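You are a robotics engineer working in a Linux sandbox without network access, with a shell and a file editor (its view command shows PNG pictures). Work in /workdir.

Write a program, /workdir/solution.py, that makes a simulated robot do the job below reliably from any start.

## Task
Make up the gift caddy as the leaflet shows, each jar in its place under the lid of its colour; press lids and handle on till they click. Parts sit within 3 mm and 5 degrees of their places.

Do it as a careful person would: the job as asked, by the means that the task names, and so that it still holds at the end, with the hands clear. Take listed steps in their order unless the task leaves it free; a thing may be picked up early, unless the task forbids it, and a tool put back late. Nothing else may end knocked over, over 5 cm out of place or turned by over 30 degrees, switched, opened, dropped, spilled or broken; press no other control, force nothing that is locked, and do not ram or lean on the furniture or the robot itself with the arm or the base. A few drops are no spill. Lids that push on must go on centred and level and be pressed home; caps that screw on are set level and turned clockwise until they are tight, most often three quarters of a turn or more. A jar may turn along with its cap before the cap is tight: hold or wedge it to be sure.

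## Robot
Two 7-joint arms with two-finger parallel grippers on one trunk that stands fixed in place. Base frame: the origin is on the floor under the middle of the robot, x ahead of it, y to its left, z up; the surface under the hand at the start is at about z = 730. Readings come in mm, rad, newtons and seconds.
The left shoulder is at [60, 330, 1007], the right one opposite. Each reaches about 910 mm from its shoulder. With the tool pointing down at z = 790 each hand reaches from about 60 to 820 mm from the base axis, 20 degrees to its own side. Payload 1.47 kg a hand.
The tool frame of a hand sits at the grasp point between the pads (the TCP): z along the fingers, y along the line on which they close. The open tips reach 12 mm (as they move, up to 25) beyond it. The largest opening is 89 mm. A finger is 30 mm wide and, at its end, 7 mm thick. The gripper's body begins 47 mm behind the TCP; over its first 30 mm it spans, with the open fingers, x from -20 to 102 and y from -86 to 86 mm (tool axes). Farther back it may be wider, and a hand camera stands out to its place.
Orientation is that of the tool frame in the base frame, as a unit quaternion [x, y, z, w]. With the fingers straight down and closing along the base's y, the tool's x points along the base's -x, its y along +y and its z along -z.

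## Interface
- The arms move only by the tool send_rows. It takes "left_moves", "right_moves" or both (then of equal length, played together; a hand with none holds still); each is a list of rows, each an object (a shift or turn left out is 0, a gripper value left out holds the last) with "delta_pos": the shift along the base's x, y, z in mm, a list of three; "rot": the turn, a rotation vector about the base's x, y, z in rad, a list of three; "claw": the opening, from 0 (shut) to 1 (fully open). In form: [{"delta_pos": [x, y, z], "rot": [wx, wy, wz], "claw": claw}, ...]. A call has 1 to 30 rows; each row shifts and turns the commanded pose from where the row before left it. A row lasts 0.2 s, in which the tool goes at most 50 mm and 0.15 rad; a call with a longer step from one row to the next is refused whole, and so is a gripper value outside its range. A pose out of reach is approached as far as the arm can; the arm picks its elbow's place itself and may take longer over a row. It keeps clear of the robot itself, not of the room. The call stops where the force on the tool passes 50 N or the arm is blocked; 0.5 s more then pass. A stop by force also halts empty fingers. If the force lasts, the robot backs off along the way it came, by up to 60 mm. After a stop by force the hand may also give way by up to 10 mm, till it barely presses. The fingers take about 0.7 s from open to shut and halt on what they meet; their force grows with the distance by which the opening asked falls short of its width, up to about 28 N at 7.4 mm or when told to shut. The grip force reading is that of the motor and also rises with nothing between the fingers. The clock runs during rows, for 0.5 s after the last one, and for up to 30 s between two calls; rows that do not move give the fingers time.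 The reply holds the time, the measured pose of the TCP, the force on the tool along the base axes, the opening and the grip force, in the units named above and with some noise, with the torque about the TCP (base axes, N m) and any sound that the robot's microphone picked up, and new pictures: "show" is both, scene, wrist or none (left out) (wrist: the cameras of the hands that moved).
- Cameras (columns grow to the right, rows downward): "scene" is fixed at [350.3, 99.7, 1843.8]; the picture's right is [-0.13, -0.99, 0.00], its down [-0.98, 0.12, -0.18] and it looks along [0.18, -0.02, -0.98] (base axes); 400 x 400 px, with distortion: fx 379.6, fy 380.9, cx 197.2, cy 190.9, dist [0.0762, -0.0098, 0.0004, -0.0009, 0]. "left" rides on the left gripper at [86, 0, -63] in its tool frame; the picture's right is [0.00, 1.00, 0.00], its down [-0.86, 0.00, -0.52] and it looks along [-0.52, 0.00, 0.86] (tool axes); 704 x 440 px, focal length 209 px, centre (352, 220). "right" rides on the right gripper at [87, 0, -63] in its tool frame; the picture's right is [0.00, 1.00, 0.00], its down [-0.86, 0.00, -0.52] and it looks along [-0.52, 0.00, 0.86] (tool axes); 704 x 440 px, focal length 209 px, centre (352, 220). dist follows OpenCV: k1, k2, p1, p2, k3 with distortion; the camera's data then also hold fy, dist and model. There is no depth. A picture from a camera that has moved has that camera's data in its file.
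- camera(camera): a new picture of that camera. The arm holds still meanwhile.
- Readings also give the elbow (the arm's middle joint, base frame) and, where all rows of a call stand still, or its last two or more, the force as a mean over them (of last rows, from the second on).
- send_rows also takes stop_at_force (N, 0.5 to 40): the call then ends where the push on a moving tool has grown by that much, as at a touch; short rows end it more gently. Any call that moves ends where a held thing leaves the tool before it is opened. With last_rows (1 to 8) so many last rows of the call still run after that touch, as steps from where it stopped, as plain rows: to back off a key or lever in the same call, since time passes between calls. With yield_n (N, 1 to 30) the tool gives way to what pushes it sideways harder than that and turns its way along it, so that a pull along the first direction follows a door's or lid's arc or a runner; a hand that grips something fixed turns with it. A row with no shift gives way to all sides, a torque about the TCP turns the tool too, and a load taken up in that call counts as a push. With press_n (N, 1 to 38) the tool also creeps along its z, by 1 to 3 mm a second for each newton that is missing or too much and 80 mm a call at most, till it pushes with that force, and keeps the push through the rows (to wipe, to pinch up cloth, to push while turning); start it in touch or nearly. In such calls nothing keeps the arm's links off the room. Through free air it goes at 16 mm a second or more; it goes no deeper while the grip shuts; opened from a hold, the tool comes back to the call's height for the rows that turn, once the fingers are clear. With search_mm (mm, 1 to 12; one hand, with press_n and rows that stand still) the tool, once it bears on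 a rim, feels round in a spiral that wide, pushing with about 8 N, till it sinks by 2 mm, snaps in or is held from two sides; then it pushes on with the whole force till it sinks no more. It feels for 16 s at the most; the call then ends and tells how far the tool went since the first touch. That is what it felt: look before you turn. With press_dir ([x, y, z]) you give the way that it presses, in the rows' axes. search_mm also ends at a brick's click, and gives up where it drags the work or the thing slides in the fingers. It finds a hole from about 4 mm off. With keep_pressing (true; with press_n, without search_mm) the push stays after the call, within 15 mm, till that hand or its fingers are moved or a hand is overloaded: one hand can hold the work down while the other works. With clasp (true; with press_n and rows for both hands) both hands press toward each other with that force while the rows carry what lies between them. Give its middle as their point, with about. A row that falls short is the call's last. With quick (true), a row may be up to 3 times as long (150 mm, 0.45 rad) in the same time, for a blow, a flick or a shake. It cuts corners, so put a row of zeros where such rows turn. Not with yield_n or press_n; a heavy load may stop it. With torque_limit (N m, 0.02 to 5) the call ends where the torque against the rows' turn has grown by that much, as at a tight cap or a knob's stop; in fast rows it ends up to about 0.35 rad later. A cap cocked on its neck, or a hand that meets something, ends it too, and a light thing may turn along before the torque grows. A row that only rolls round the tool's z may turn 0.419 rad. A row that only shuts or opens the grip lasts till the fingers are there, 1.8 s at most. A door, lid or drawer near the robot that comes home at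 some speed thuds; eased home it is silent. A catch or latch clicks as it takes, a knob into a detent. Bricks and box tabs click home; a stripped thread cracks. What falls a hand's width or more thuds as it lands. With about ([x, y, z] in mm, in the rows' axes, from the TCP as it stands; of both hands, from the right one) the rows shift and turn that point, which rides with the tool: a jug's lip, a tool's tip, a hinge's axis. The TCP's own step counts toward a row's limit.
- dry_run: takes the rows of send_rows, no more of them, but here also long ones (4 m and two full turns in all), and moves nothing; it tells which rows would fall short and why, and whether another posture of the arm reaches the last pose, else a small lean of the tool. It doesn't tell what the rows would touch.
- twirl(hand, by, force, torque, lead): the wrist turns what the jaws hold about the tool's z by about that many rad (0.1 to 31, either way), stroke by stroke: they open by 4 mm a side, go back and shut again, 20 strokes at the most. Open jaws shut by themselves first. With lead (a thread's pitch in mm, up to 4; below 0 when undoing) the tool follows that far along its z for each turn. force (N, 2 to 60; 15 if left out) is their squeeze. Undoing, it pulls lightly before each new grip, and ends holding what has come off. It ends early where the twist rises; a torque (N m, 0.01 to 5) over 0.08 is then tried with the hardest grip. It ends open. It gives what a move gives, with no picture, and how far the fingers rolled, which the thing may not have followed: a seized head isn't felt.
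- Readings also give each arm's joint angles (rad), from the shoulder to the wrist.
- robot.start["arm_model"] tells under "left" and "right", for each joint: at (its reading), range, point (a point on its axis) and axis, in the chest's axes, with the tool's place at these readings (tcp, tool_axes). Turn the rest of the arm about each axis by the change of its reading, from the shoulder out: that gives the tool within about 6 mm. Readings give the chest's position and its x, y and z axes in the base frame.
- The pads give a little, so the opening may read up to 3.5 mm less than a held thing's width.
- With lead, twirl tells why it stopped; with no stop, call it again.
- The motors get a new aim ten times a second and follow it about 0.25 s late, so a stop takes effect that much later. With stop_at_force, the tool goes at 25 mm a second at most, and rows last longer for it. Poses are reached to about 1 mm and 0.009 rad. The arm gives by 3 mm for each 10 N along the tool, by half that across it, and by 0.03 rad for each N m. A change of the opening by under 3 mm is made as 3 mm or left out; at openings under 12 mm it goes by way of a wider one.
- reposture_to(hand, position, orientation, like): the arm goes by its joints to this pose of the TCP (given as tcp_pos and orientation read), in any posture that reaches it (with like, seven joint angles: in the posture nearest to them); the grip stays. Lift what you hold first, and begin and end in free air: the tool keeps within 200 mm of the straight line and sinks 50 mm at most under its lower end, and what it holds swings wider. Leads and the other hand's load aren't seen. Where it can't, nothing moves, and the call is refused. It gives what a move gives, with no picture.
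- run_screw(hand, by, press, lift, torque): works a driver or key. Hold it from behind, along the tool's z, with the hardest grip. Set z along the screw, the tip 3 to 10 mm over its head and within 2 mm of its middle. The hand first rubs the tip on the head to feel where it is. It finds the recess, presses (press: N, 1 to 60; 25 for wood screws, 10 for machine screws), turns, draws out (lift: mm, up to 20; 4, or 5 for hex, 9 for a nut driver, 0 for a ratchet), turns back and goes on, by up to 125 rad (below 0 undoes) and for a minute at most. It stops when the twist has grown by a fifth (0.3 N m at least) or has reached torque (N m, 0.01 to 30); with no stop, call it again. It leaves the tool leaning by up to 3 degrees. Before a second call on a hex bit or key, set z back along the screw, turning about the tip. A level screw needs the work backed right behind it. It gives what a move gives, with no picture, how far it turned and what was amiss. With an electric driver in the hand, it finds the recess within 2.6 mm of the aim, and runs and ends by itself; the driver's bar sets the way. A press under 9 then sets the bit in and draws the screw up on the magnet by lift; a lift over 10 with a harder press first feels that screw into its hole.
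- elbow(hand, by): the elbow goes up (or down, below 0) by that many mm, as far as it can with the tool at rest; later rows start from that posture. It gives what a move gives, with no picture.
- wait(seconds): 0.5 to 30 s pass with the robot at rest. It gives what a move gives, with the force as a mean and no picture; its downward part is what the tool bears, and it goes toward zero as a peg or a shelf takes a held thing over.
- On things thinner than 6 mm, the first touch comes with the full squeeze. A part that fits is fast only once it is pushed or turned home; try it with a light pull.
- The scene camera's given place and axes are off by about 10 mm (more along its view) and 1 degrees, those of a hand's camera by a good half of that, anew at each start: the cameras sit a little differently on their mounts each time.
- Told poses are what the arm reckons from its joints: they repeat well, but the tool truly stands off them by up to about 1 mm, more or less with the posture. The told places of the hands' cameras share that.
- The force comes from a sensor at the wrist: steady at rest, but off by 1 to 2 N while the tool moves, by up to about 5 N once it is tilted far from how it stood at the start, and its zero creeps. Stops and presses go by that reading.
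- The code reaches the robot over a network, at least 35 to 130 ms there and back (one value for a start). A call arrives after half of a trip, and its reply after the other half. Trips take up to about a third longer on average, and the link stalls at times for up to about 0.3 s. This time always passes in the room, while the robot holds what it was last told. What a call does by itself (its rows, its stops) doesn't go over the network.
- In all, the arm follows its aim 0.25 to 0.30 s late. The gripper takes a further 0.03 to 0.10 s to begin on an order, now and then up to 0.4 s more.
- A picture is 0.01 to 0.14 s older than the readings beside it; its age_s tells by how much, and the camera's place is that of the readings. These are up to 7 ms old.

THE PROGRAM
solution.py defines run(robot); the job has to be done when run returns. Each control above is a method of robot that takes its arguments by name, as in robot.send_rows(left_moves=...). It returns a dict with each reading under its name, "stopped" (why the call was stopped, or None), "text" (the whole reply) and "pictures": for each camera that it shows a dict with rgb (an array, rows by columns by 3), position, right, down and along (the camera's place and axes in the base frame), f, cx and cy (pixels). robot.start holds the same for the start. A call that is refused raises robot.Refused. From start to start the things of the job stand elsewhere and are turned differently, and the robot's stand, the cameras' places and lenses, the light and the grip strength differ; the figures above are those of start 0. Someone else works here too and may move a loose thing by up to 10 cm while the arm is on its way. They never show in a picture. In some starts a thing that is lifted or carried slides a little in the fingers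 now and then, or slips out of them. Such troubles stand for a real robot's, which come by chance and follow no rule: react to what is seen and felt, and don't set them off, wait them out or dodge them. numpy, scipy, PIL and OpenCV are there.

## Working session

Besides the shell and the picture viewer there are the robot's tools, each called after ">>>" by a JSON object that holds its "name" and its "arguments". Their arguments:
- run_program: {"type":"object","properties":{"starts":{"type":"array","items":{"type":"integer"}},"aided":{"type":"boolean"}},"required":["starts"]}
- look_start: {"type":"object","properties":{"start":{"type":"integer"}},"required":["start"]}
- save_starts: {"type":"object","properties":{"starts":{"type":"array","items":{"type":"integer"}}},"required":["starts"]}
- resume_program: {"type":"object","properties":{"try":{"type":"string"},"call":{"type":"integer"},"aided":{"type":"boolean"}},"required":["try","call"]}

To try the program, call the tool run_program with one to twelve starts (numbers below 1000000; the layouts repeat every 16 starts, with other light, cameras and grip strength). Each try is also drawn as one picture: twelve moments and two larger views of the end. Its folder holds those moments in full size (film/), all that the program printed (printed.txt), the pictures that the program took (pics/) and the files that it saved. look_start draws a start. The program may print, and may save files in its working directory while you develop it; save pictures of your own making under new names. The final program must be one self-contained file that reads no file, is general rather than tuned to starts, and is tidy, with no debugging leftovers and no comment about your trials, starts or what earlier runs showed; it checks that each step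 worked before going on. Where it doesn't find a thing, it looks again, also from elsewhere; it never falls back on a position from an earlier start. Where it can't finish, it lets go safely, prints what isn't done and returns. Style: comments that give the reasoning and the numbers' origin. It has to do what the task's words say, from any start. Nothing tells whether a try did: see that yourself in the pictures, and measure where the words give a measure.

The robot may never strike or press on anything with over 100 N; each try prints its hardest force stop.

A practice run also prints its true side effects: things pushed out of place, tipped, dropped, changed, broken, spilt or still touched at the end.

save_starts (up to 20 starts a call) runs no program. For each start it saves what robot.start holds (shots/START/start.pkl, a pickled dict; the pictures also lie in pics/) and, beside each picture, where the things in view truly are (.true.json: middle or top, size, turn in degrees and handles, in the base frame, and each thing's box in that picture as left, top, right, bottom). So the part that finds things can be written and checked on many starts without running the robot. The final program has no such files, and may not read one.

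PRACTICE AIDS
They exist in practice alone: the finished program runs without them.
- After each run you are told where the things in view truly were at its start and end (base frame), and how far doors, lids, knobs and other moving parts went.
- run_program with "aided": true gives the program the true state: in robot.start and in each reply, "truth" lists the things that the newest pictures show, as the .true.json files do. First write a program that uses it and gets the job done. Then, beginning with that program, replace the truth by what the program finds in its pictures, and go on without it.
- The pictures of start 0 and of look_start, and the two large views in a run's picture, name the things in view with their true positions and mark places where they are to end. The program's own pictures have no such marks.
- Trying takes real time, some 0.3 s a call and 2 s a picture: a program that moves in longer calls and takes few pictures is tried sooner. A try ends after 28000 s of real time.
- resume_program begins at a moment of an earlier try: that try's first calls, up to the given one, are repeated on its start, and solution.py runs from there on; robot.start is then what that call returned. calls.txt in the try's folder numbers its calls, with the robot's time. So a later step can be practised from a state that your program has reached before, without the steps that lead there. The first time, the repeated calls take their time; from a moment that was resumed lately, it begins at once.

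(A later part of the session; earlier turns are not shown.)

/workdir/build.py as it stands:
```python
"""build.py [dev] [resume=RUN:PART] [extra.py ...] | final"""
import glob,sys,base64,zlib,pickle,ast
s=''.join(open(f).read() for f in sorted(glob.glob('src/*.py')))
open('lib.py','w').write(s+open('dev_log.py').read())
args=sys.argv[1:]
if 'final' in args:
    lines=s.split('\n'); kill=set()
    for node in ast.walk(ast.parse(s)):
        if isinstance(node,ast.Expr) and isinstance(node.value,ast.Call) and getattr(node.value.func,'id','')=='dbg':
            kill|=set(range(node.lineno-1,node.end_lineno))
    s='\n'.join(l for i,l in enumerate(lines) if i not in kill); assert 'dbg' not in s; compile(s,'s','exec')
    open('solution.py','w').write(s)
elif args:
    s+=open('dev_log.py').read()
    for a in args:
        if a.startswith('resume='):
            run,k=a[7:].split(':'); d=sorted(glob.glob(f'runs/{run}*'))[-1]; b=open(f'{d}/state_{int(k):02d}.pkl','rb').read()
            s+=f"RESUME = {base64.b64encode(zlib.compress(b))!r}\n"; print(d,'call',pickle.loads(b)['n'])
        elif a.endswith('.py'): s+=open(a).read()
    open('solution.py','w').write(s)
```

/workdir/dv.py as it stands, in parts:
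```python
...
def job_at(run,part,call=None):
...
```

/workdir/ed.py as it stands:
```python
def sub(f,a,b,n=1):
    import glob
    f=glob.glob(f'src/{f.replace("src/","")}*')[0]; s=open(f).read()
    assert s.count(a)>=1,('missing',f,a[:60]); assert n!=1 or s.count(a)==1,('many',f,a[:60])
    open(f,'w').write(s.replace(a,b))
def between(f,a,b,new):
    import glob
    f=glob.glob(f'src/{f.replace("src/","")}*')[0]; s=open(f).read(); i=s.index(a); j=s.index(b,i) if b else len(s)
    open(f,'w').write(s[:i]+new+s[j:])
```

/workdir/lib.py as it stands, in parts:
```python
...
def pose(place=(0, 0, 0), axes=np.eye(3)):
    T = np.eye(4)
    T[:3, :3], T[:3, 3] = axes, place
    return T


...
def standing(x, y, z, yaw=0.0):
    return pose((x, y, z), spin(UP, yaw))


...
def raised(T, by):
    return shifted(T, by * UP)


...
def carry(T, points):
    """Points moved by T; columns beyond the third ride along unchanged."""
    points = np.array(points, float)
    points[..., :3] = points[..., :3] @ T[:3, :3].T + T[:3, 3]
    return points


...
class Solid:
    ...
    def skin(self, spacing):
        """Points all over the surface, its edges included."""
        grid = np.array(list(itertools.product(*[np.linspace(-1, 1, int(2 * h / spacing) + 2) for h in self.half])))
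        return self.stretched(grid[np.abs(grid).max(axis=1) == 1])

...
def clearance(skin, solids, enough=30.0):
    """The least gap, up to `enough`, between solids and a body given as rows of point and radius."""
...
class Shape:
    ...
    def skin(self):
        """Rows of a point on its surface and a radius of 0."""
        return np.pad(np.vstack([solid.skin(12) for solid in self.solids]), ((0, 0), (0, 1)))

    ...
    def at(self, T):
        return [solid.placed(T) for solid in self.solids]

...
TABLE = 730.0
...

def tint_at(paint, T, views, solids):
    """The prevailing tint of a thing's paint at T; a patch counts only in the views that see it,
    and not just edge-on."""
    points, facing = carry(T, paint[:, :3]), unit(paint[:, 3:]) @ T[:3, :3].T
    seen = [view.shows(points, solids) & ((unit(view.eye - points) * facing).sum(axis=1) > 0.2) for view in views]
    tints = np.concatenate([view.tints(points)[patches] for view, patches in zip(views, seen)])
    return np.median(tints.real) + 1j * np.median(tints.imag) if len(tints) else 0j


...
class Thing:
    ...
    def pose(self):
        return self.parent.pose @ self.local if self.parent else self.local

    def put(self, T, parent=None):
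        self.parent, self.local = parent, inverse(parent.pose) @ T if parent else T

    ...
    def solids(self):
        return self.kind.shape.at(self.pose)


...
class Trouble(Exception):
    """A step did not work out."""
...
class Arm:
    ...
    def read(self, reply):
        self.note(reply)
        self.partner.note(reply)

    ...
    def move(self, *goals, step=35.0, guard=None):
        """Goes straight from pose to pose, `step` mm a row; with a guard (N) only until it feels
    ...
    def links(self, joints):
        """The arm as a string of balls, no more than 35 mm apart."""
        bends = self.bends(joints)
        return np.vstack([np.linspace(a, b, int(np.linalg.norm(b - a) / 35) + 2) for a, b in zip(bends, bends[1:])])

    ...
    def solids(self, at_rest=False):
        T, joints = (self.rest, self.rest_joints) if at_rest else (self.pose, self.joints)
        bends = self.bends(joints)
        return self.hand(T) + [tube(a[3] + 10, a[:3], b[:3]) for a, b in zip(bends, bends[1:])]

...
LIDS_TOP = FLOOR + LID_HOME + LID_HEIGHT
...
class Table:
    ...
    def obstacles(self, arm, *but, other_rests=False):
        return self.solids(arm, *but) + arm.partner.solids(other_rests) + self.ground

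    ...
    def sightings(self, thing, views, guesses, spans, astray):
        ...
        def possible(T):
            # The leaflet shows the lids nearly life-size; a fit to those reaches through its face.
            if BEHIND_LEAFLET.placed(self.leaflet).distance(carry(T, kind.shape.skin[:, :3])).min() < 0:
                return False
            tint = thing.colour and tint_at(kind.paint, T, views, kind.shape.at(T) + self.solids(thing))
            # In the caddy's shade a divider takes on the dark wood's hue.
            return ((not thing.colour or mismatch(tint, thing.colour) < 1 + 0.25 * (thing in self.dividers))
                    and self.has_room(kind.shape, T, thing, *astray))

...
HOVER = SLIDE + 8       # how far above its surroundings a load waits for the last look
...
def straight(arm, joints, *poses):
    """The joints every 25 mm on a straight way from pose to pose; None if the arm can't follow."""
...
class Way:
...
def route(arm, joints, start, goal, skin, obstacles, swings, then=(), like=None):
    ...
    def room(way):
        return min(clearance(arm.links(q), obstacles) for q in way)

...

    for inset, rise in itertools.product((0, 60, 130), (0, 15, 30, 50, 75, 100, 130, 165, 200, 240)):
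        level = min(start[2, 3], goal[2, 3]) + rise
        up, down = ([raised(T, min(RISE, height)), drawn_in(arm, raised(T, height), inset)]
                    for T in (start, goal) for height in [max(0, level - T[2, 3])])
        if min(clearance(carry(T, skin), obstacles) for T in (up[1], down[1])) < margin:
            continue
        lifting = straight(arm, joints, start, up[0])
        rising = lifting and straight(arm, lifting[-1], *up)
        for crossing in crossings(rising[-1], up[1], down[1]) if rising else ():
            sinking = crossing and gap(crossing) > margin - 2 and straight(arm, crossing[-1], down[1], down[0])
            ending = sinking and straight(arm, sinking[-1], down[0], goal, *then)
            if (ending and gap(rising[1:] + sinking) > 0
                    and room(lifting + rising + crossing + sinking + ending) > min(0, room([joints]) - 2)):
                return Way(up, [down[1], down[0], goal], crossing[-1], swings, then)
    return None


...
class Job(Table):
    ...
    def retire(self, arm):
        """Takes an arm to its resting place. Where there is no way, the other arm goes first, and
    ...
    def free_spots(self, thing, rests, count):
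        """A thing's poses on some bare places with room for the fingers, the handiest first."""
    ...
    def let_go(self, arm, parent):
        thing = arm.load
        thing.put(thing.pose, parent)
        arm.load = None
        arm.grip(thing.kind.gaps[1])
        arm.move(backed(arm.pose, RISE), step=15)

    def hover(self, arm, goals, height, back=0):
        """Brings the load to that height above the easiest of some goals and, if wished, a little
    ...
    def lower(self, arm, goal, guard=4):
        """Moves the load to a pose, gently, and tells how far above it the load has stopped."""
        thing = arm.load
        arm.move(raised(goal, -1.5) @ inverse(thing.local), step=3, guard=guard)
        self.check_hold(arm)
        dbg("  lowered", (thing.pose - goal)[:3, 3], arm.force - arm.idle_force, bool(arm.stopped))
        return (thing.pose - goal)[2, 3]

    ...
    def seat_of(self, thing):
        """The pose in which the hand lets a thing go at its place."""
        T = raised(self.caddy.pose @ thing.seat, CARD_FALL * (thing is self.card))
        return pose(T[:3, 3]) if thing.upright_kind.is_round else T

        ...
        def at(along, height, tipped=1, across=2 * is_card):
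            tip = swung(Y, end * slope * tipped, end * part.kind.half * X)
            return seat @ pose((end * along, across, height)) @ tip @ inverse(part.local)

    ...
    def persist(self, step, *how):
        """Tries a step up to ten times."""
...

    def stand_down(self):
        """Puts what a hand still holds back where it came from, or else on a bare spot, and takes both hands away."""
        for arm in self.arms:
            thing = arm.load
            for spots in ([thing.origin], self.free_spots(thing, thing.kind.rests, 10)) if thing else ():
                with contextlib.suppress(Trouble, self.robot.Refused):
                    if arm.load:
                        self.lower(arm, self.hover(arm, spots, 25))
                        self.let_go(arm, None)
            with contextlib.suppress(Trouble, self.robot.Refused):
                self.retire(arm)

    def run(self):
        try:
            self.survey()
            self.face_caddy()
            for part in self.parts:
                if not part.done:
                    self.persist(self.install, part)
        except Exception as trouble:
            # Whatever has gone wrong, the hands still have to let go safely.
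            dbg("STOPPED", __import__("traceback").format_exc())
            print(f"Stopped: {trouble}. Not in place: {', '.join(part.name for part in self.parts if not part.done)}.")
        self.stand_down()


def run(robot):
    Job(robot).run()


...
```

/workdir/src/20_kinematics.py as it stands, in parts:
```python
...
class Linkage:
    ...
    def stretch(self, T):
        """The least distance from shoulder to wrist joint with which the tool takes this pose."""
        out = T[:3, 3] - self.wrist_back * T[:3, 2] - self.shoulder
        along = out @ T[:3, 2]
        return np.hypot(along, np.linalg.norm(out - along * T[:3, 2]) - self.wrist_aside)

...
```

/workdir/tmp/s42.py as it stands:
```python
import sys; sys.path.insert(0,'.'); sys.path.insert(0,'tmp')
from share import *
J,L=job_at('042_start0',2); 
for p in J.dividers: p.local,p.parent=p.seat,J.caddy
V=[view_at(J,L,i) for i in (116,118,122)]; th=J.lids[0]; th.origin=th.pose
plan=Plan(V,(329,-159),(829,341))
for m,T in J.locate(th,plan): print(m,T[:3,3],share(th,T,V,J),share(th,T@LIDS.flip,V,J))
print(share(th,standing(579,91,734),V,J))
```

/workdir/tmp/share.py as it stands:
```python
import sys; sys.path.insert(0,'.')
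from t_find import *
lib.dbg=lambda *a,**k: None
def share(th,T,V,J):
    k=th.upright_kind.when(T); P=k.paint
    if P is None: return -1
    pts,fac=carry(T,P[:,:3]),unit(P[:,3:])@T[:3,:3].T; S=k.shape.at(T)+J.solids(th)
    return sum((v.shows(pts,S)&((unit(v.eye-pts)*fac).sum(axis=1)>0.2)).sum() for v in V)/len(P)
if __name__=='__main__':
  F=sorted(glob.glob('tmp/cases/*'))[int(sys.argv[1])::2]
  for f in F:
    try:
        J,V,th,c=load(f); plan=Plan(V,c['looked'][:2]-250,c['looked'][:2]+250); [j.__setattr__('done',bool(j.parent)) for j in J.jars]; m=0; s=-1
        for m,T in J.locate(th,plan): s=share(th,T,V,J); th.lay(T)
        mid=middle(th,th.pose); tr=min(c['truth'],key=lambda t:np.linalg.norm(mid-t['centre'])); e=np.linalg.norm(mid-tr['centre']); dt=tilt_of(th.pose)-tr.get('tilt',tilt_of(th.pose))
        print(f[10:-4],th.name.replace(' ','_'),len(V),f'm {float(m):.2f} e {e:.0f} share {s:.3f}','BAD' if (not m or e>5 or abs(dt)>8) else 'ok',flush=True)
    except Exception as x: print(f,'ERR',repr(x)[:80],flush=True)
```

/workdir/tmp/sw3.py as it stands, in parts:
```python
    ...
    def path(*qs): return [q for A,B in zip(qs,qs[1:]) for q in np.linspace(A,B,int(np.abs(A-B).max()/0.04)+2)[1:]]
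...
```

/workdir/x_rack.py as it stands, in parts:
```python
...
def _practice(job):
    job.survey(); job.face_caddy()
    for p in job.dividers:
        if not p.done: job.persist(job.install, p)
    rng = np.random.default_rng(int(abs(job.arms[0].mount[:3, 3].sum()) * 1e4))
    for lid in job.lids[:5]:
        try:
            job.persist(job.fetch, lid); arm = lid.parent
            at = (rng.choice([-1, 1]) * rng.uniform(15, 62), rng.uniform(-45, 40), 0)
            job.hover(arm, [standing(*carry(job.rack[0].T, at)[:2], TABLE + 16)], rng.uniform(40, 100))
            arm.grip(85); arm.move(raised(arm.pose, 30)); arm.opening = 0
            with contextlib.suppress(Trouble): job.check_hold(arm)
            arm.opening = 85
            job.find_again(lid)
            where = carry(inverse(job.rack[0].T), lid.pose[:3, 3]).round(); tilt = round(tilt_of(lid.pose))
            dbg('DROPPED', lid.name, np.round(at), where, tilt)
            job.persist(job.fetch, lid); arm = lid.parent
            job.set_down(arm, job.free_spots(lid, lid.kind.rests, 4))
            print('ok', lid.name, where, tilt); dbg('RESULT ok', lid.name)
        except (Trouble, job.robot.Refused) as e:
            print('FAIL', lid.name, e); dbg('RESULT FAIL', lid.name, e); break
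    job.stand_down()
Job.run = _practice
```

```bash
cd /workdir && cat tmp/sh0.txt tmp/sh1.txt | awk '{print $NF}' | sort | uniq -c; cat tmp/sh0.txt tmp/sh1.txt | grep -v "share -1" | sort -k9 -g | head -30; echo; cat tmp/sh0.txt tmp/sh1.txt | grep BAD | grep -v "share -1"
```

```text
     16 BAD
    177 ok
023_start20_157 orange_jar 2 m 0.55 e 1 share 0.370 ok
024_start22_155 red_jar 2 m 0.50 e 2 share 0.388 ok
025_start22_196 red_jar 2 m 0.48 e 2 share 0.398 ok
025_start16_369 orange_jar 1 m 0.80 e 2 share 0.411 ok
025_start19_322 green_jar 3 m 0.48 e 2 share 0.421 ok
024_start22_249 blue_jar 3 m 0.42 e 2 share 0.436 ok
023_start35_113 red_jar 3 m 0.70 e 1 share 0.452 ok
025_start19_336 green_jar 3 m 0.55 e 1 share 0.513 ok
025_start19_364 green_jar 3 m 0.57 e 1 share 0.523 ok
025_start16_114 red_jar 3 m 0.72 e 0 share 0.559 ok
028_start19_051 long_divider 3 m 0.85 e 1 share 0.583 ok
025_start19_378 green_jar 3 m 0.55 e 1 share 0.589 ok
025_start29_111 red_jar 3 m 0.52 e 1 share 0.610 ok
022_start25_128 yellow_jar 2 m 0.55 e 0 share 0.625 ok
025_start19_292 green_jar 3 m 0.55 e 1 share 0.625 ok
023_start25_201 yellow_jar 2 m 0.47 e 1 share 0.661 ok
022_start17_162 pink_jar 2 m 0.47 e 0 share 0.663 ok
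028_start18_140 first_short_divider 3 m 0.76 e 1 share 0.666 ok
025_start19_277 green_jar 3 m 0.50 e 2 share 0.681 ok
025_start19_350 green_jar 3 m 0.47 e 1 share 0.704 ok
023_start20_206 yellow_jar 2 m 0.41 e 0 share 0.714 ok
023_start20_214 yellow_jar 2 m 0.40 e 0 share 0.714 ok
023_start20_222 yellow_jar 2 m 0.47 e 1 share 0.714 ok
023_start20_230 yellow_jar 2 m 0.44 e 0 share 0.714 ok
023_start20_238 yellow_jar 2 m 0.46 e 1 share 0.714 ok
023_start25_111 red_jar 2 m 0.70 e 2 share 0.750 ok
025_start29_210 green_jar 2 m 0.80 e 1 share 0.768 ok
025_start29_255 green_jar 2 m 0.72 e 1 share 0.768 ok
025_start29_468 orange_jar 2 m 0.82 e 2 share 0.768 ok
024_start27_132 yellow_jar 2 m 0.71 e 1 share 0.776 ok

023_start34_138 red_jar 3 m 0.69 e 17 share 0.857 BAD
023_start34_177 red_jar 3 m 0.72 e 16 share 0.941 BAD
024_start16_189 red_lid 2 m 0.70 e 146 share 0.907 BAD
024_start22_184 yellow_jar 3 m 0.70 e 15 share 0.952 BAD
025_start22_272 yellow_jar 3 m 0.68 e 15 share 1.181 BAD
027_start19_120 first_short_divider 3 m 0.61 e 97 share 1.462 BAD
025_start22_740 orange_lid 3 m 0.64 e 77 share 1.291 BAD
027_start30_311 pink_lid 3 m 0.60 e 0 share 1.000 BAD
```

```bash
cd /workdir && tail -22 runs/042_start5/dbg.txt | cut -c1-200; cat runs/042_start5/printed.txt; grep -n "def backed" -A8 src/*.py; ls runs/042_start5; cat rp.py | head -40
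```

```text
263   655 RESULT ok green lid
263   655 pink lid: left cost 7.9 tilt 8 x -0 yaw -45 -> -15 [ 0.7  0.9  0.   1.3  0.   0.9 -0.1]
267   664   fit pink lid: 0.66 [ 0.2  0.8  0. ] [ 0.  0.  0.]  ERR [ 0.5 -0.2  0. ]
269   669   gripped 57.6 [-0.9  0.  -0.3] [ 0.1 -0.1  0. ]
272   674 find again pink lid
282   694   candidate pink lid [505.2 -43.7 730. ] [ 0.  0.  1.] 0.66  ERR [-0.8 -0.7  0. ]
282   694   merits pink lid [0.66]  ERR [-0.8 -0.7  0. ]
288   710   candidate pink lid [505.7 -43.5 730. ] [ 0.  0.  1.] 0.69  ERR [-0.3 -0.5  0. ]
288   710   merits pink lid [0.69]  ERR [-0.3 -0.5  0. ]
288   710 found pink lid 0 [506. -44. 730.]  ERR [-0.3 -0.5  0. ]
288   710 DROPPED pink lid [ 61. -34.   0.] [123. -44.  -2.] 0
288   710 pink lid: left cost 6.3 tilt 0 x 0 yaw -30 -> -15 [ 0.7  0.6  0.   1.8 -0.   0.8  0.2]
292   721   fit pink lid: 0.68 [ 0.2  0.4  0. ] [ 0.  0.  0.]  ERR [-0.2 -0.1  0. ]
294   726   gripped 57.6 [ 0.2  0.   0. ] [ 0.2  0.1 -0.3]
296   731   lowered [ 0.4 -0.5 -0.1] [ 0.1  0.2  0.3] True
299   734   fit pink lid: 0.55 [ 0.   0.2  0. ] [ 0.  0. -0.]  ERR [ 0.4 -0.3  0. ]
299   734 RESULT ok pink lid
299   734 blue lid: right cost 16.7 tilt 53 x -13 yaw 15 -> 30 [ 0.2  1.1  0.1  1.2  0.3 -0.2 -0.4]
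303   742   fit blue lid: 0.91 [-0.  -0.1  0. ] [ 0.  0.  0.]  ERR [-0.1 -0.6  0. ]
305   746   gripped 56.8 [-0.4  0.   0.5] [-0.3  0.   0.7]
305   746 RESULT FAIL blue lid the blue lid can't be brought to its place
307   777 cpu 715
ok red lid [ 15.  27.  23.] 168
ok yellow lid [-71.  20.  10.] 22
ok green lid [-61. -45.   7.] 14
ok pink lid [123. -44.  -2.] 0
FAIL blue lid the blue lid can't be brought to its place
307 t777 cpu 715
src/10_geometry.py:50:def backed(T, by):
src/10_geometry.py-51-    """A tool's pose drawn back between its pads: straight up if they stand upright, and the more
src/10_geometry.py-52-    along the fingers the flatter they lie."""
src/10_geometry.py-53-    up = UP - T[2, 1] * T[:3, 1]
src/10_geometry.py-54-    return shifted(T, by * unit(up - (1 - np.linalg.norm(up)) * T[:3, 2]))
src/10_geometry.py-55-
src/10_geometry.py-56-
src/10_geometry.py-57-def swung(axis, degrees, pivot):
src/10_geometry.py-58-    """A turn about an axis through the pivot."""
calls.txt
dbg.txt
end_truth.pkl
film
film.png
fits.pkl
log.pkl
pics
printed.txt
solution.py
state_00.pkl
state_01.pkl
state_02.pkl
"""rp.at(RUN, CALL): replays a try's own program up to a call and gives the present code's Job in that state (cached)."""
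import os,types,tempfile,dataclasses
from dv import *
def _tag(t):
    k=t.upright_kind
    return 'up' if t.kind is k else 'fallen' if t.kind is k.fallen else 'spare' if t.kind is k.fallen.spare else 'inv'
def snapshot(m,job):
    st=m._state(job); own=[job.caddy]+job.parts
    st['extra']=[(_tag(t),t.origin,t.lost,0,t.done) for t in own]
    st['arms']=[(a.pose,a.joints,a.opening,own.index(a.load) if a.load else None) for a in job.arms]
    return st
def record(run,calls):
    d=os.path.abspath(sorted(glob.glob(f'runs/{run}*'))[-1]); here=os.getcwd(); R_=logs.Replay(d); box={}
    m=types.ModuleType('old'); import sys; sys.modules['old']=m; exec(compile(open(d+'/solution.py').read(),'old','exec'),m.__dict__)
    class Rob:
        Refused=logs.Refused; start=R_.start
        def __getattr__(s,name):
            def call(**kw):
                n=m._S['n']-1
                if n in calls: pickle.dump(snapshot(m,box['j']),open(f'{here}/tmp/at_{os.path.basename(d)}_{n}.pkl','wb'))
                if n>=max(calls): raise logs.End('done')
                return getattr(R_,name)(**kw)
            return call
    init=m.Table.__init__
    def grab(j,r): box['j']=j; init(j,r)
    m.Table.__init__=grab; m._Logged._put=lambda *a:None
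    os.chdir(tempfile.mkdtemp())
    try: m.run(Rob())
    except logs.End as e:
        if str(e)!='done': print('replay:',e)
    finally: os.chdir(here)
def at(run,call):
    d=sorted(glob.glob(f'runs/{run}*'))[-1]; f=f'tmp/at_{os.path.basename(d)}_{call}.pkl'
    if not os.path.exists(f): record(run,[call])
    st=pickle.load(open(f,'rb')); L=logs.load(d); r=R(); r.start=dict(L[0][2],**st['start'])
    J=Job(r); lib._restore(J,st); own=[J.caddy]+J.parts
    for t,(tag,*rest) in zip(own,st['extra']):
        k=t.upright_kind; t.kind=k if tag=='up' else k.fallen if tag=='fallen' else k.fallen.spare if tag=='spare' else k.fallen.fallen; t.origin,t.lost,_,t.done=rest
    for a,x in zip(J.arms,st["arms"]): a.pose,a.joints,a.opening,k=x; a.load=None if k is None else own[k]
    return J,L
```

```bash
cd /workdir && cat > tmp/s425.py <<'E'
import sys; sys.path.insert(0,'.')
from dv import *
import time
J,L=job_at('042_start5',2,305)
for p in J.dividers: p.local,p.parent=p.seat,J.caddy
tr={t['name']:t for i in range(250,305) for t in (L[i][2].get('truth') or [] if isinstance(L[i][2],dict) else [])}
for l in J.lids:
    t=tr.get(l.colour+' jar lid')
    if t: l.put(standing(*t['centre'][:2],TABLE))
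lid=J.lids[4]; arm=J.arms[1]; lid.origin=lid.pose; lid.put(lid.pose,arm); arm.load=lid
print(arm.pose[:3,3],arm.joints,arm.linkage.stretch(arm.pose),lid.pose[:3,3], J.arms[0].pose[:3,3])
obs=J.obstacles(arm)
for h in (0,15,30,45,75,100):
    T=raised(arm.pose,h); w=straight(arm,arm.joints,arm.pose,T)
    print(h,round(arm.linkage.stretch(T)),bool(w),w and np.round(w[-1],2),[round(clearance(carry(T,arm.skin(s)),obs),1) for s in (0,20)], w and round(clearance(arm.links(w[-1]),obs),1))
if __name__=='__main__':
  seat=J.seat_of(lid)
  J.travel=lambda a,w: print('way',[T[:3,3] for T in w.up+w.down],w.swings)
  for name,g,h,b in (('seat',[seat],TABLE+LIDS_TOP+HOVER-seat[2,3],60),):
    t=time.time()
    try: J.hover(arm,g,h,b)
    except Trouble as e: print(e)
    print(name,time.time()-t)
E
OMP_NUM_THREADS=1 timeout 500 python tmp/s425.py; cat src/20_kinematics.py
```

```text
[ 861.2 -145.7  757.5] [ 0.2  1.2  0.1  1.2  0.2 -0.2 -0.3] 601.7721953242288 [ 874. -142.  730.] [350.1 320.1 979.5]
0 602 True [ 0.2  1.2  0.1  1.2  0.2 -0.2 -0.3] [np.float64(0.0), np.float64(-20.0)] -1.4
15 598 True [ 0.2  1.2  0.1  1.2  0.2 -0.2 -0.3] [np.float64(15.0), np.float64(-5.0)] -4.0
30 594 True [ 0.2  1.2  0.1  1.2  0.2 -0.2 -0.3] [30.0, np.float64(10.0)] -6.5
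45 591 True [ 0.2  1.1  0.1  1.2  0.2 -0.2 -0.3] [30.0, np.float64(25.0)] -6.6
75 586 True [ 0.2  1.1  0.1  1.3  0.2 -0.1 -0.3] [30.0, 30.0] 5.3
100 583 True [ 0.2  1.   0.1  1.3  0.2 -0.1 -0.3] [30.0, 30.0] 24.7
the blue lid can't be brought to its place
seat 157.17201209068298


# ---------------------------------------------------------------- arm kinematics

class Linkage:
    """The joints of one arm, from the model that the robot tells at the start."""

    def __init__(self, start, side):
        model = start["arm_model"][side]
        chest = pose(start["chest position"], np.array(start["chest axes"]).T)
        self.zero, self.limits = np.array(model["at"]), np.array(model["range"])
        self.points = carry(chest, model["point"])
        self.axes = unit(np.array(model["axis"]) @ chest[:3, :3].T)
        self.tool = chest @ pose(model["tcp"], np.array(model["tool_axes"]).T)
        self.shoulder = self.points[0]
        # The wrist joint sits behind the TCP and to one side of the tool's axis.
        wrist = carry(inverse(self.tool), self.points[5])
        self.wrist_back, self.wrist_aside = -wrist[2], np.hypot(wrist[0], wrist[1])
        # How far to the left the elbow may go; until the room is known, no farther than the shoulders.
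        self.leftmost = abs(self.shoulder[1]) - 5

    def forward(self, q):
        """The tool's pose, and a point and the direction of each joint's axis."""
        turns = Rotation.from_rotvec(self.axes * (q - self.zero)[:, None]).as_matrix()
        R, t = np.eye(3), np.zeros(3)
        points, axes = np.empty((7, 3)), np.empty((7, 3))
        for i, turn in enumerate(turns):
            points[i], axes[i] = R @ self.points[i] + t, R @ self.axes[i]
            R = R @ turn
            t = points[i] - R @ self.points[i]
        return pose(t, R) @ self.tool, points, axes

    def stretch(self, T):
        """The least distance from shoulder to wrist joint with which the tool takes this pose."""
        out = T[:3, 3] - self.wrist_back * T[:3, 2] - self.shoulder
        along = out @ T[:3, 2]
        return np.hypot(along, np.linalg.norm(out - along * T[:3, 2]) - self.wrist_aside)

    def follow(self, q, goal, elbow_normal=None):
        """Joints for goal by least joint motion from q, as the robot follows rows; None if there
        are none. With elbow_normal the elbow is also brought into the plane across that."""
        for _ in range(40):
            T, points, axes = self.forward(q)
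            # Lengths in metres, so that they weigh about as much as the angles.
            J = np.vstack([np.cross(axes, T[:3, 3] - points).T / 1000, axes.T])
            miss = np.r_[(goal[:3, 3] - T[:3, 3]) / 1000, turn_between(T, goal)]
            arrived = np.linalg.norm(miss) < 5e-4
            if elbow_normal is not None:
                swing = np.cross(axes, points[3] - points) @ elbow_normal * (np.arange(7) < 3)
                J = np.vstack([J, swing / 1000])
                miss = np.r_[miss, (self.shoulder - points[3]) @ elbow_normal / 1000]
            if arrived and np.linalg.norm(miss) < 2e-3:
                inside = (q > self.limits[:, 0] + 0.05) & (q < self.limits[:, 1] - 0.05)
                return q if inside.all() else None
            step = J.T @ np.linalg.solve(J @ J.T + 1e-5 * np.eye(len(J)), miss)
            q = q + step * min(1, 0.4 / np.abs(step).max())
        return None

    def postures(self, goal):
        """Joints for goal with the elbow up, and then with it leaning more and more to the right,
        away from the wall along the table's left side."""
        out = goal[:3, 3] - self.wrist_back * goal[:3, 2] - self.shoulder
        bearing = np.degrees(np.arctan2(out[1], out[0]))
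        roll = wrapped(np.degrees(np.arctan2(goal[0, 1], -goal[1, 1])) - bearing)
        sense = np.sign(self.axes[0, 2])
        guess = np.array([sense * np.radians(bearing), 0.4, 0, 1.8, 0, 1.0, -sense * np.radians(roll)])
        for lean in (0, 8, 16, 26, 38):
            q = self.follow(guess, goal, spin(unit(out), lean) @ unit(np.cross(UP, out)))
            # If it leans, it leans well over: from a nearly upright upper arm it would swing wildly.
            if q is not None and self.forward(q)[1][3, 1] < self.leftmost and (lean == 0 or abs(q[1]) > 0.55):
                if abs(q[2]) > np.pi / 2:
                    # Half a turn of joints 1 and 3 with joint 2 mirrored is the same posture, off the limits.
                    q[:3] = q[0] - np.pi * np.sign(q[0]), -q[1], q[2] - np.pi * np.sign(q[2])
                yield q
```

```bash
cd /workdir && cp -r src old/src_042 && cat > tmp/e7.py <<'E'
from ed import *
sub('62','''def tint_at(paint, T, views, solids):
    """The prevailing tint of a thing's paint at T; a patch counts only in the views that see it,
    and not just edge-on."""''','''def tint_at(paint, T, views, solids, least=0.0):
    """The prevailing tint of a thing's paint at T; a patch counts only in the views that see it,
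    and not just edge-on. It is grey unless the views together see more than the least share."""''')
sub('62','if len(tints) else 0j','if len(tints) > least * len(paint) else 0j')
sub('75','''            tint = thing.colour and tint_at(kind.paint, T, views, kind.shape.at(T) + self.solids(thing))
''','''            # Where a thing would be all but hidden, any stray edge would bear it out.
            tint = thing.colour and tint_at(kind.paint, T, views, kind.shape.at(T) + self.solids(thing), 0.2)
''')
sub('80','''        rising = lifting and straight(arm, lifting[-1], *up)
''','''        # The arm leaves as it has come, though its elbow may stand some mm from where it was planned.
        rising = lifting and room(lifting) > min(0, room([joints]) - 8) and straight(arm, lifting[-1], *up)
''')
sub('80','''room(lifting + rising + crossing + sinking + ending) > min(0, room([joints]) - 2)):''',
 '''room(rising + crossing + sinking + ending) > min(0, room(rising[:1]) - 2)):''')
between('90','    def stand_down(self):','    def run(self):','''    def stand_down(self):
        """Puts what a hand still holds back where it came from, or else on a bare spot, or at worst on
        whatever is right under it. Then takes both hands away."""
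        for arm in self.arms:
            thing = arm.load
            for spots in ([thing.origin], self.free_spots(thing, thing.kind.rests, 10), []) if thing else ():
                with contextlib.suppress(Trouble, self.robot.Refused):
                    if arm.load:
                        below = raised(thing.pose, TABLE - carry(thing.pose, thing.kind.shape.skin)[:, 2].min())
                        self.lower(arm, self.hover(arm, spots, 25) if spots else below)
                        self.let_go(arm, None)
            with contextlib.suppress(Trouble, self.robot.Refused):
                self.retire(arm)

''')
E
PYTHONPATH=. python tmp/e7.py && python build.py && (OMP_NUM_THREADS=1 python tmp/s42.py | tail -4 & OMP_NUM_THREADS=1 timeout 500 python tmp/s425.py | tail -3; wait)
```

```text
100 583 True [ 0.2  1.   0.1  1.3  0.2 -0.1 -0.3] [30.0, 30.0] 24.7
way [array([ 861.2, -145.7,  802.5]), array([ 861.2, -145.7,  807.5]), array([614. ,  55.8, 865.5]), array([614. ,  55.8, 865.5]), array([614. ,  55.8, 865.5])] False
seat 0.20101547241210938
0.6940280770130296 [578.9  90.8 734.7] 1.182608695652174 1.182608695652174
1.1797101449275362
```

```bash
cd /workdir && python - <<'E'
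s=open('x_rack.py').read()
s=s.replace('''    job.stand_down()
''','''    jar = job.jars[2]; job.persist(job.fetch, jar); arm = jar.parent; arm.move(raised(arm.pose, 60))
    def fail(*a): raise Trouble('forced')
    job.hover = fail
    job.stand_down(); print('load', arm.load, arm.opening, arm.pose[:3, 3])
''')
open('x_rack2.py','w').write(s)
E
python build.py dev x_rack2.py
```

```text
(no output)
```

>>> {"name": "run_program", "arguments": {"starts": [0,5], "aided": true}}

```text
start 0: the program ran to its end; ended at 735 s after 294 calls; force stops 0; side effects: none; picture: runs/043_start0/film.png
truly, at the start (base frame, mm): gift caddy middle [716.0, 80.0, 753.0], turned -90.0 degrees; long divider middle [590.0, 80.0, 754.0], turned -90.0 degrees; short divider middle [510.0, 80.0, 754.0], turned -90.0 degrees; short divider middle [550.0, 80.0, 754.0], turned -90.0 degrees; red cracker jar middle [742.0, 268.0, 765.0], turned 173.0 degrees; yellow cracker jar middle [538.0, 293.0, 765.0], turned -156.0 degrees; green cracker jar middle [659.0, 391.0, 765.0], turned 43.0 degrees; pink cracker jar middle [633.0, 262.0, 765.0], turned 178.0 degrees; blue cracker jar middle [431.0, 234.0, 765.0], turned -166.0 degrees; orange cracker jar middle [491.0, 425.0, 765.0], turned -156.0 degrees; gift card middle [810.0, 325.0, 768.0], turned -90.0 degrees; red jar lid middle [449.0, -240.0, 737.0], turned -152.0 degrees; yellow jar lid middle [844.0, -209.0, 737.0], turned 31.0 degrees; green jar lid middle [594.0, -104.0, 737.0], turned -96.0 degrees; pink jar lid middle [408.0, -28.0, 737.0], turned 45.0 degrees; blue jar lid middle [723.0, -121.0, 737.0], turned -73.0 degrees
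truly, at the end (base frame, mm): gift caddy middle [713.0, 83.0, 753.0], turned -90.0 degrees; long divider middle [717.0, 83.0, 756.0], turned -90.0 degrees; short divider middle [718.0, 47.0, 756.0], turned 0.0 degrees; short divider middle [718.0, 118.0, 756.0], turned 0.0 degrees; red cracker jar middle [742.0, 268.0, 765.0], turned 173.0 degrees; yellow cracker jar middle [538.0, 293.0, 765.0], turned -156.0 degrees; green cracker jar middle [659.0, 391.0, 765.0], turned 44.0 degrees; pink cracker jar middle [633.0, 262.0, 765.0], turned 178.0 degrees; blue cracker jar middle [431.0, 234.0, 765.0], turned -166.0 degrees; orange cracker jar middle [491.0, 425.0, 765.0], turned -156.0 degrees; gift card middle [810.0, 325.0, 768.0], turned -90.0 degrees; red jar lid middle [492.0, -121.0, 737.0], turned -89.0 degrees; yellow jar lid middle [401.0, -180.0, 737.0], turned 68.0 degrees; green jar lid middle [430.0, 90.0, 737.0], turned -106.0 degrees; pink jar lid middle [401.0, 0.0, 737.0], turned 51.0 degrees; blue jar lid middle [581.0, -60.0, 737.0], turned -62.0 degrees
ok red lid [ 69.  19.  10.] 23
Trying again: the yellow lid has been moved.
ok yellow lid [-22.  38.   7.] 14
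ok green lid [-51.  50.   4.] 2
ok pink lid [-48. -49.   5.] 1
ok blue lid [ 12.  11.   7.] 10
load None 63.6 [ 350.1  320.2  980. ]
294 t735 cpu 170

start 5: the program ran to its end; ended at 763 s after 301 calls; force stops 0; side effects: none; picture: runs/043_start5/film.png
truly, at the start (base frame, mm): gift caddy middle [716.0, 76.0, 753.0], turned -89.0 degrees; long divider middle [590.0, 80.0, 754.0], turned -90.0 degrees; short divider middle [510.0, 80.0, 754.0], turned -90.0 degrees; short divider middle [550.0, 80.0, 754.0], turned -90.0 degrees; red cracker jar middle [858.0, 431.0, 765.0], turned -74.0 degrees; yellow cracker jar middle [725.0, 421.0, 765.0], turned -144.0 degrees; green cracker jar middle [386.0, 355.0, 765.0], turned -164.0 degrees; pink cracker jar middle [629.0, 298.0, 765.0], turned -15.0 degrees; blue cracker jar middle [539.0, 262.0, 765.0], turned 118.0 degrees; orange cracker jar middle [520.0, 437.0, 765.0], turned -63.0 degrees; gift card middle [810.0, 325.0, 768.0], turned -90.0 degrees; red jar lid middle [408.0, -163.0, 737.0], turned -160.0 degrees; yellow jar lid middle [433.0, 27.0, 737.0], turned 90.0 degrees; green jar lid middle [694.0, -107.0, 737.0], turned 178.0 degrees; pink jar lid middle [592.0, -122.0, 737.0], turned -103.0 degrees; blue jar lid middle [874.0, -142.0, 737.0], turned 26.0 degrees
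truly, at the end (base frame, mm): gift caddy middle [712.0, 79.0, 753.0], turned -89.0 degrees; long divider middle [716.0, 78.0, 756.0], turned -89.0 degrees; short divider middle [716.0, 43.0, 756.0], turned 1.0 degrees; short divider middle [716.0, 115.0, 756.0], turned 0.0 degrees; red cracker jar middle [858.0, 431.0, 765.0], turned -74.0 degrees; yellow cracker jar middle [725.0, 421.0, 765.0], turned -144.0 degrees; green cracker jar middle [386.0, 354.0, 765.0], turned -164.0 degrees; pink cracker jar middle [629.0, 298.0, 765.0], turned -15.0 degrees; blue cracker jar middle [539.0, 262.0, 765.0], turned 118.0 degrees; orange cracker jar middle [520.0, 437.0, 765.0], turned -63.0 degrees; gift card middle [810.0, 325.0, 768.0], turned -90.0 degrees; red jar lid middle [431.0, 119.0, 737.0], turned -171.0 degrees; yellow jar lid middle [430.0, 209.0, 737.0], turned 118.0 degrees; green jar lid middle [460.0, -59.0, 737.0], turned -155.0 degrees; pink jar lid middle [400.0, 30.0, 737.0], turned -76.0 degrees; blue jar lid middle [460.0, -150.0, 737.0], turned 38.0 degrees
ok red lid [ 47.  48.   4.] 2
ok yellow lid [-53.  10.   8.] 13
ok green lid [ 16. -10.   8.] 9
Trying again: the pink lid has been moved.
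ok pink lid [  7. -42.  17.] 177
ok blue lid [-27.  38.   8.] 14
load None 64.0 [ 350.   319.7  979.9]
301 t763 cpu 164
```

```bash
cd /workdir && python build.py final && cp solution.py old/solution_044.py && cp -r src old/src_044 && awk 'length>120{print FILENAME": "FNR": "length}' solution.py; grep -n "dbg\|open(\|pickle\|truth\|start [0-9]" solution.py; wc solution.py; python -m pyflakes solution.py 2>&1 | head; sed -n 1,40p solution.py; cat tmp/endt.py; head -3 tmp/e040.txt; cat tmp/endf.py
```

```text
  2375  16639 128067 solution.py
python3.13: No module named pyflakes
"""Makes up the gift caddy in the leaflet's order: long divider, short dividers, jars, lids, card, handle.

Both hand cameras first look over the table. That reveals their true mounts, and the kit is found by
laying each part's edges on the pictures. Then each part is looked at from close by, gripped by the
hand that can best bring it to its place, looked at again over the caddy, set in by feel and checked.
What has been moved or has slipped is searched for, set upright if need be, and taken anew.

Lengths are in mm, forces in N and angles in degrees unless told otherwise. Poses are in the base frame.
"""

import contextlib
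import dataclasses
import functools
import itertools

import cv2
import numpy as np
from scipy import fft
from scipy.optimize import least_squares, linear_sum_assignment
from scipy.spatial.transform import Rotation

X, Y, UP = np.eye(3)
inverse = np.linalg.inv


# ---------------------------------------------------------------- poses (4 x 4, mm and degrees)

def pose(place=(0, 0, 0), axes=np.eye(3)):
    T = np.eye(4)
    T[:3, :3], T[:3, 3] = axes, place
    return T


def spin(axis, degrees):
    return Rotation.from_rotvec(np.radians(degrees) * np.asarray(axis, float)).as_matrix()


def standing(x, y, z, yaw=0.0):
    return pose((x, y, z), spin(UP, yaw))

import re,sys,numpy as np
sys.path.insert(0,'.')
from ev import devs
np.set_printoptions(precision=1,suppress=True)
N=['gift caddy','long divider','short divider','short divider']+[c+' cracker jar' for c in 'red yellow green pink blue orange'.split()]+['gift card']
for line in open(sys.argv[1]):
    s,yaw,*v=line.split(); v=np.array(v,float).reshape(-1,2); Z=[753,756,756,756]+[771]*6+[768]
    T=[dict(name=n,centre=[*p,z],yaw=float(yaw)) for n,p,z in zip(N,v,Z)]
    D=devs(T); n,x=max(D,key=lambda a:np.linalg.norm(a[1])); print(s,n,x,round(np.linalg.norm(x),1))
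83 -92 707 98 712 98 711 62 713 134 749 169 747 97 746 24 678 171 677 98 674 28 632 100
84 -91 717 28 721 28 721 -8 722 64 757 100 756 28 756 -45 685 100 685 30 683 -44 642 31
85 -89 714 77 719 77 719 41 719 113 754 149 755 78 757 7 682 148 683 77 684 5 640 76
import sys,glob,cv2,numpy as np
tiles=[]
for d in sorted(glob.glob(f'runs/{sys.argv[1]}*'),key=lambda d:int(d.split('start')[1])):
    im=cv2.imread(sorted(glob.glob(d+'/film/*.png'))[-1]); H,W=im.shape[:2]
    hsv=cv2.cvtColor(im,cv2.COLOR_BGR2HSV)
    # centre on the biggest blue patch
    m=((hsv[...,0]>100)&(hsv[...,0]<118)&(hsv[...,1]>110)&(hsv[...,2]>50)).astype(np.uint8)
    g=((hsv[...,0]>50)&(hsv[...,0]<75)&(hsv[...,1]>110)&(hsv[...,2]>40)).astype(np.uint8)
    n,l,st,c=cv2.connectedComponentsWithStats(m); sc=[min(st[i,4],400)*g[max(0,int(c[i,1])-50):int(c[i,1])+50,max(0,int(c[i,0])-50):int(c[i,0])+50].sum() for i in range(1,n)]
    x,y=c[1+np.argmax(sc)] if sc else (W/2,H/2); r=int(W*0.19)
    t=cv2.resize(cv2.getRectSubPix(im,(2*r,2*r),(float(x+r*.15),float(y-r*.1))),(400,400),interpolation=cv2.INTER_CUBIC)
    cv2.putText(t,d.split('_')[1],(5,20),0,0.7,(0,255,255),2); tiles.append(t)
print(W,H)
while len(tiles)%4: tiles.append(tiles[0]*0)
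cv2.imwrite('tmp/endf.png',np.vstack([np.hstack(tiles[i:i+4]) for i in range(0,len(tiles),4)]))
```

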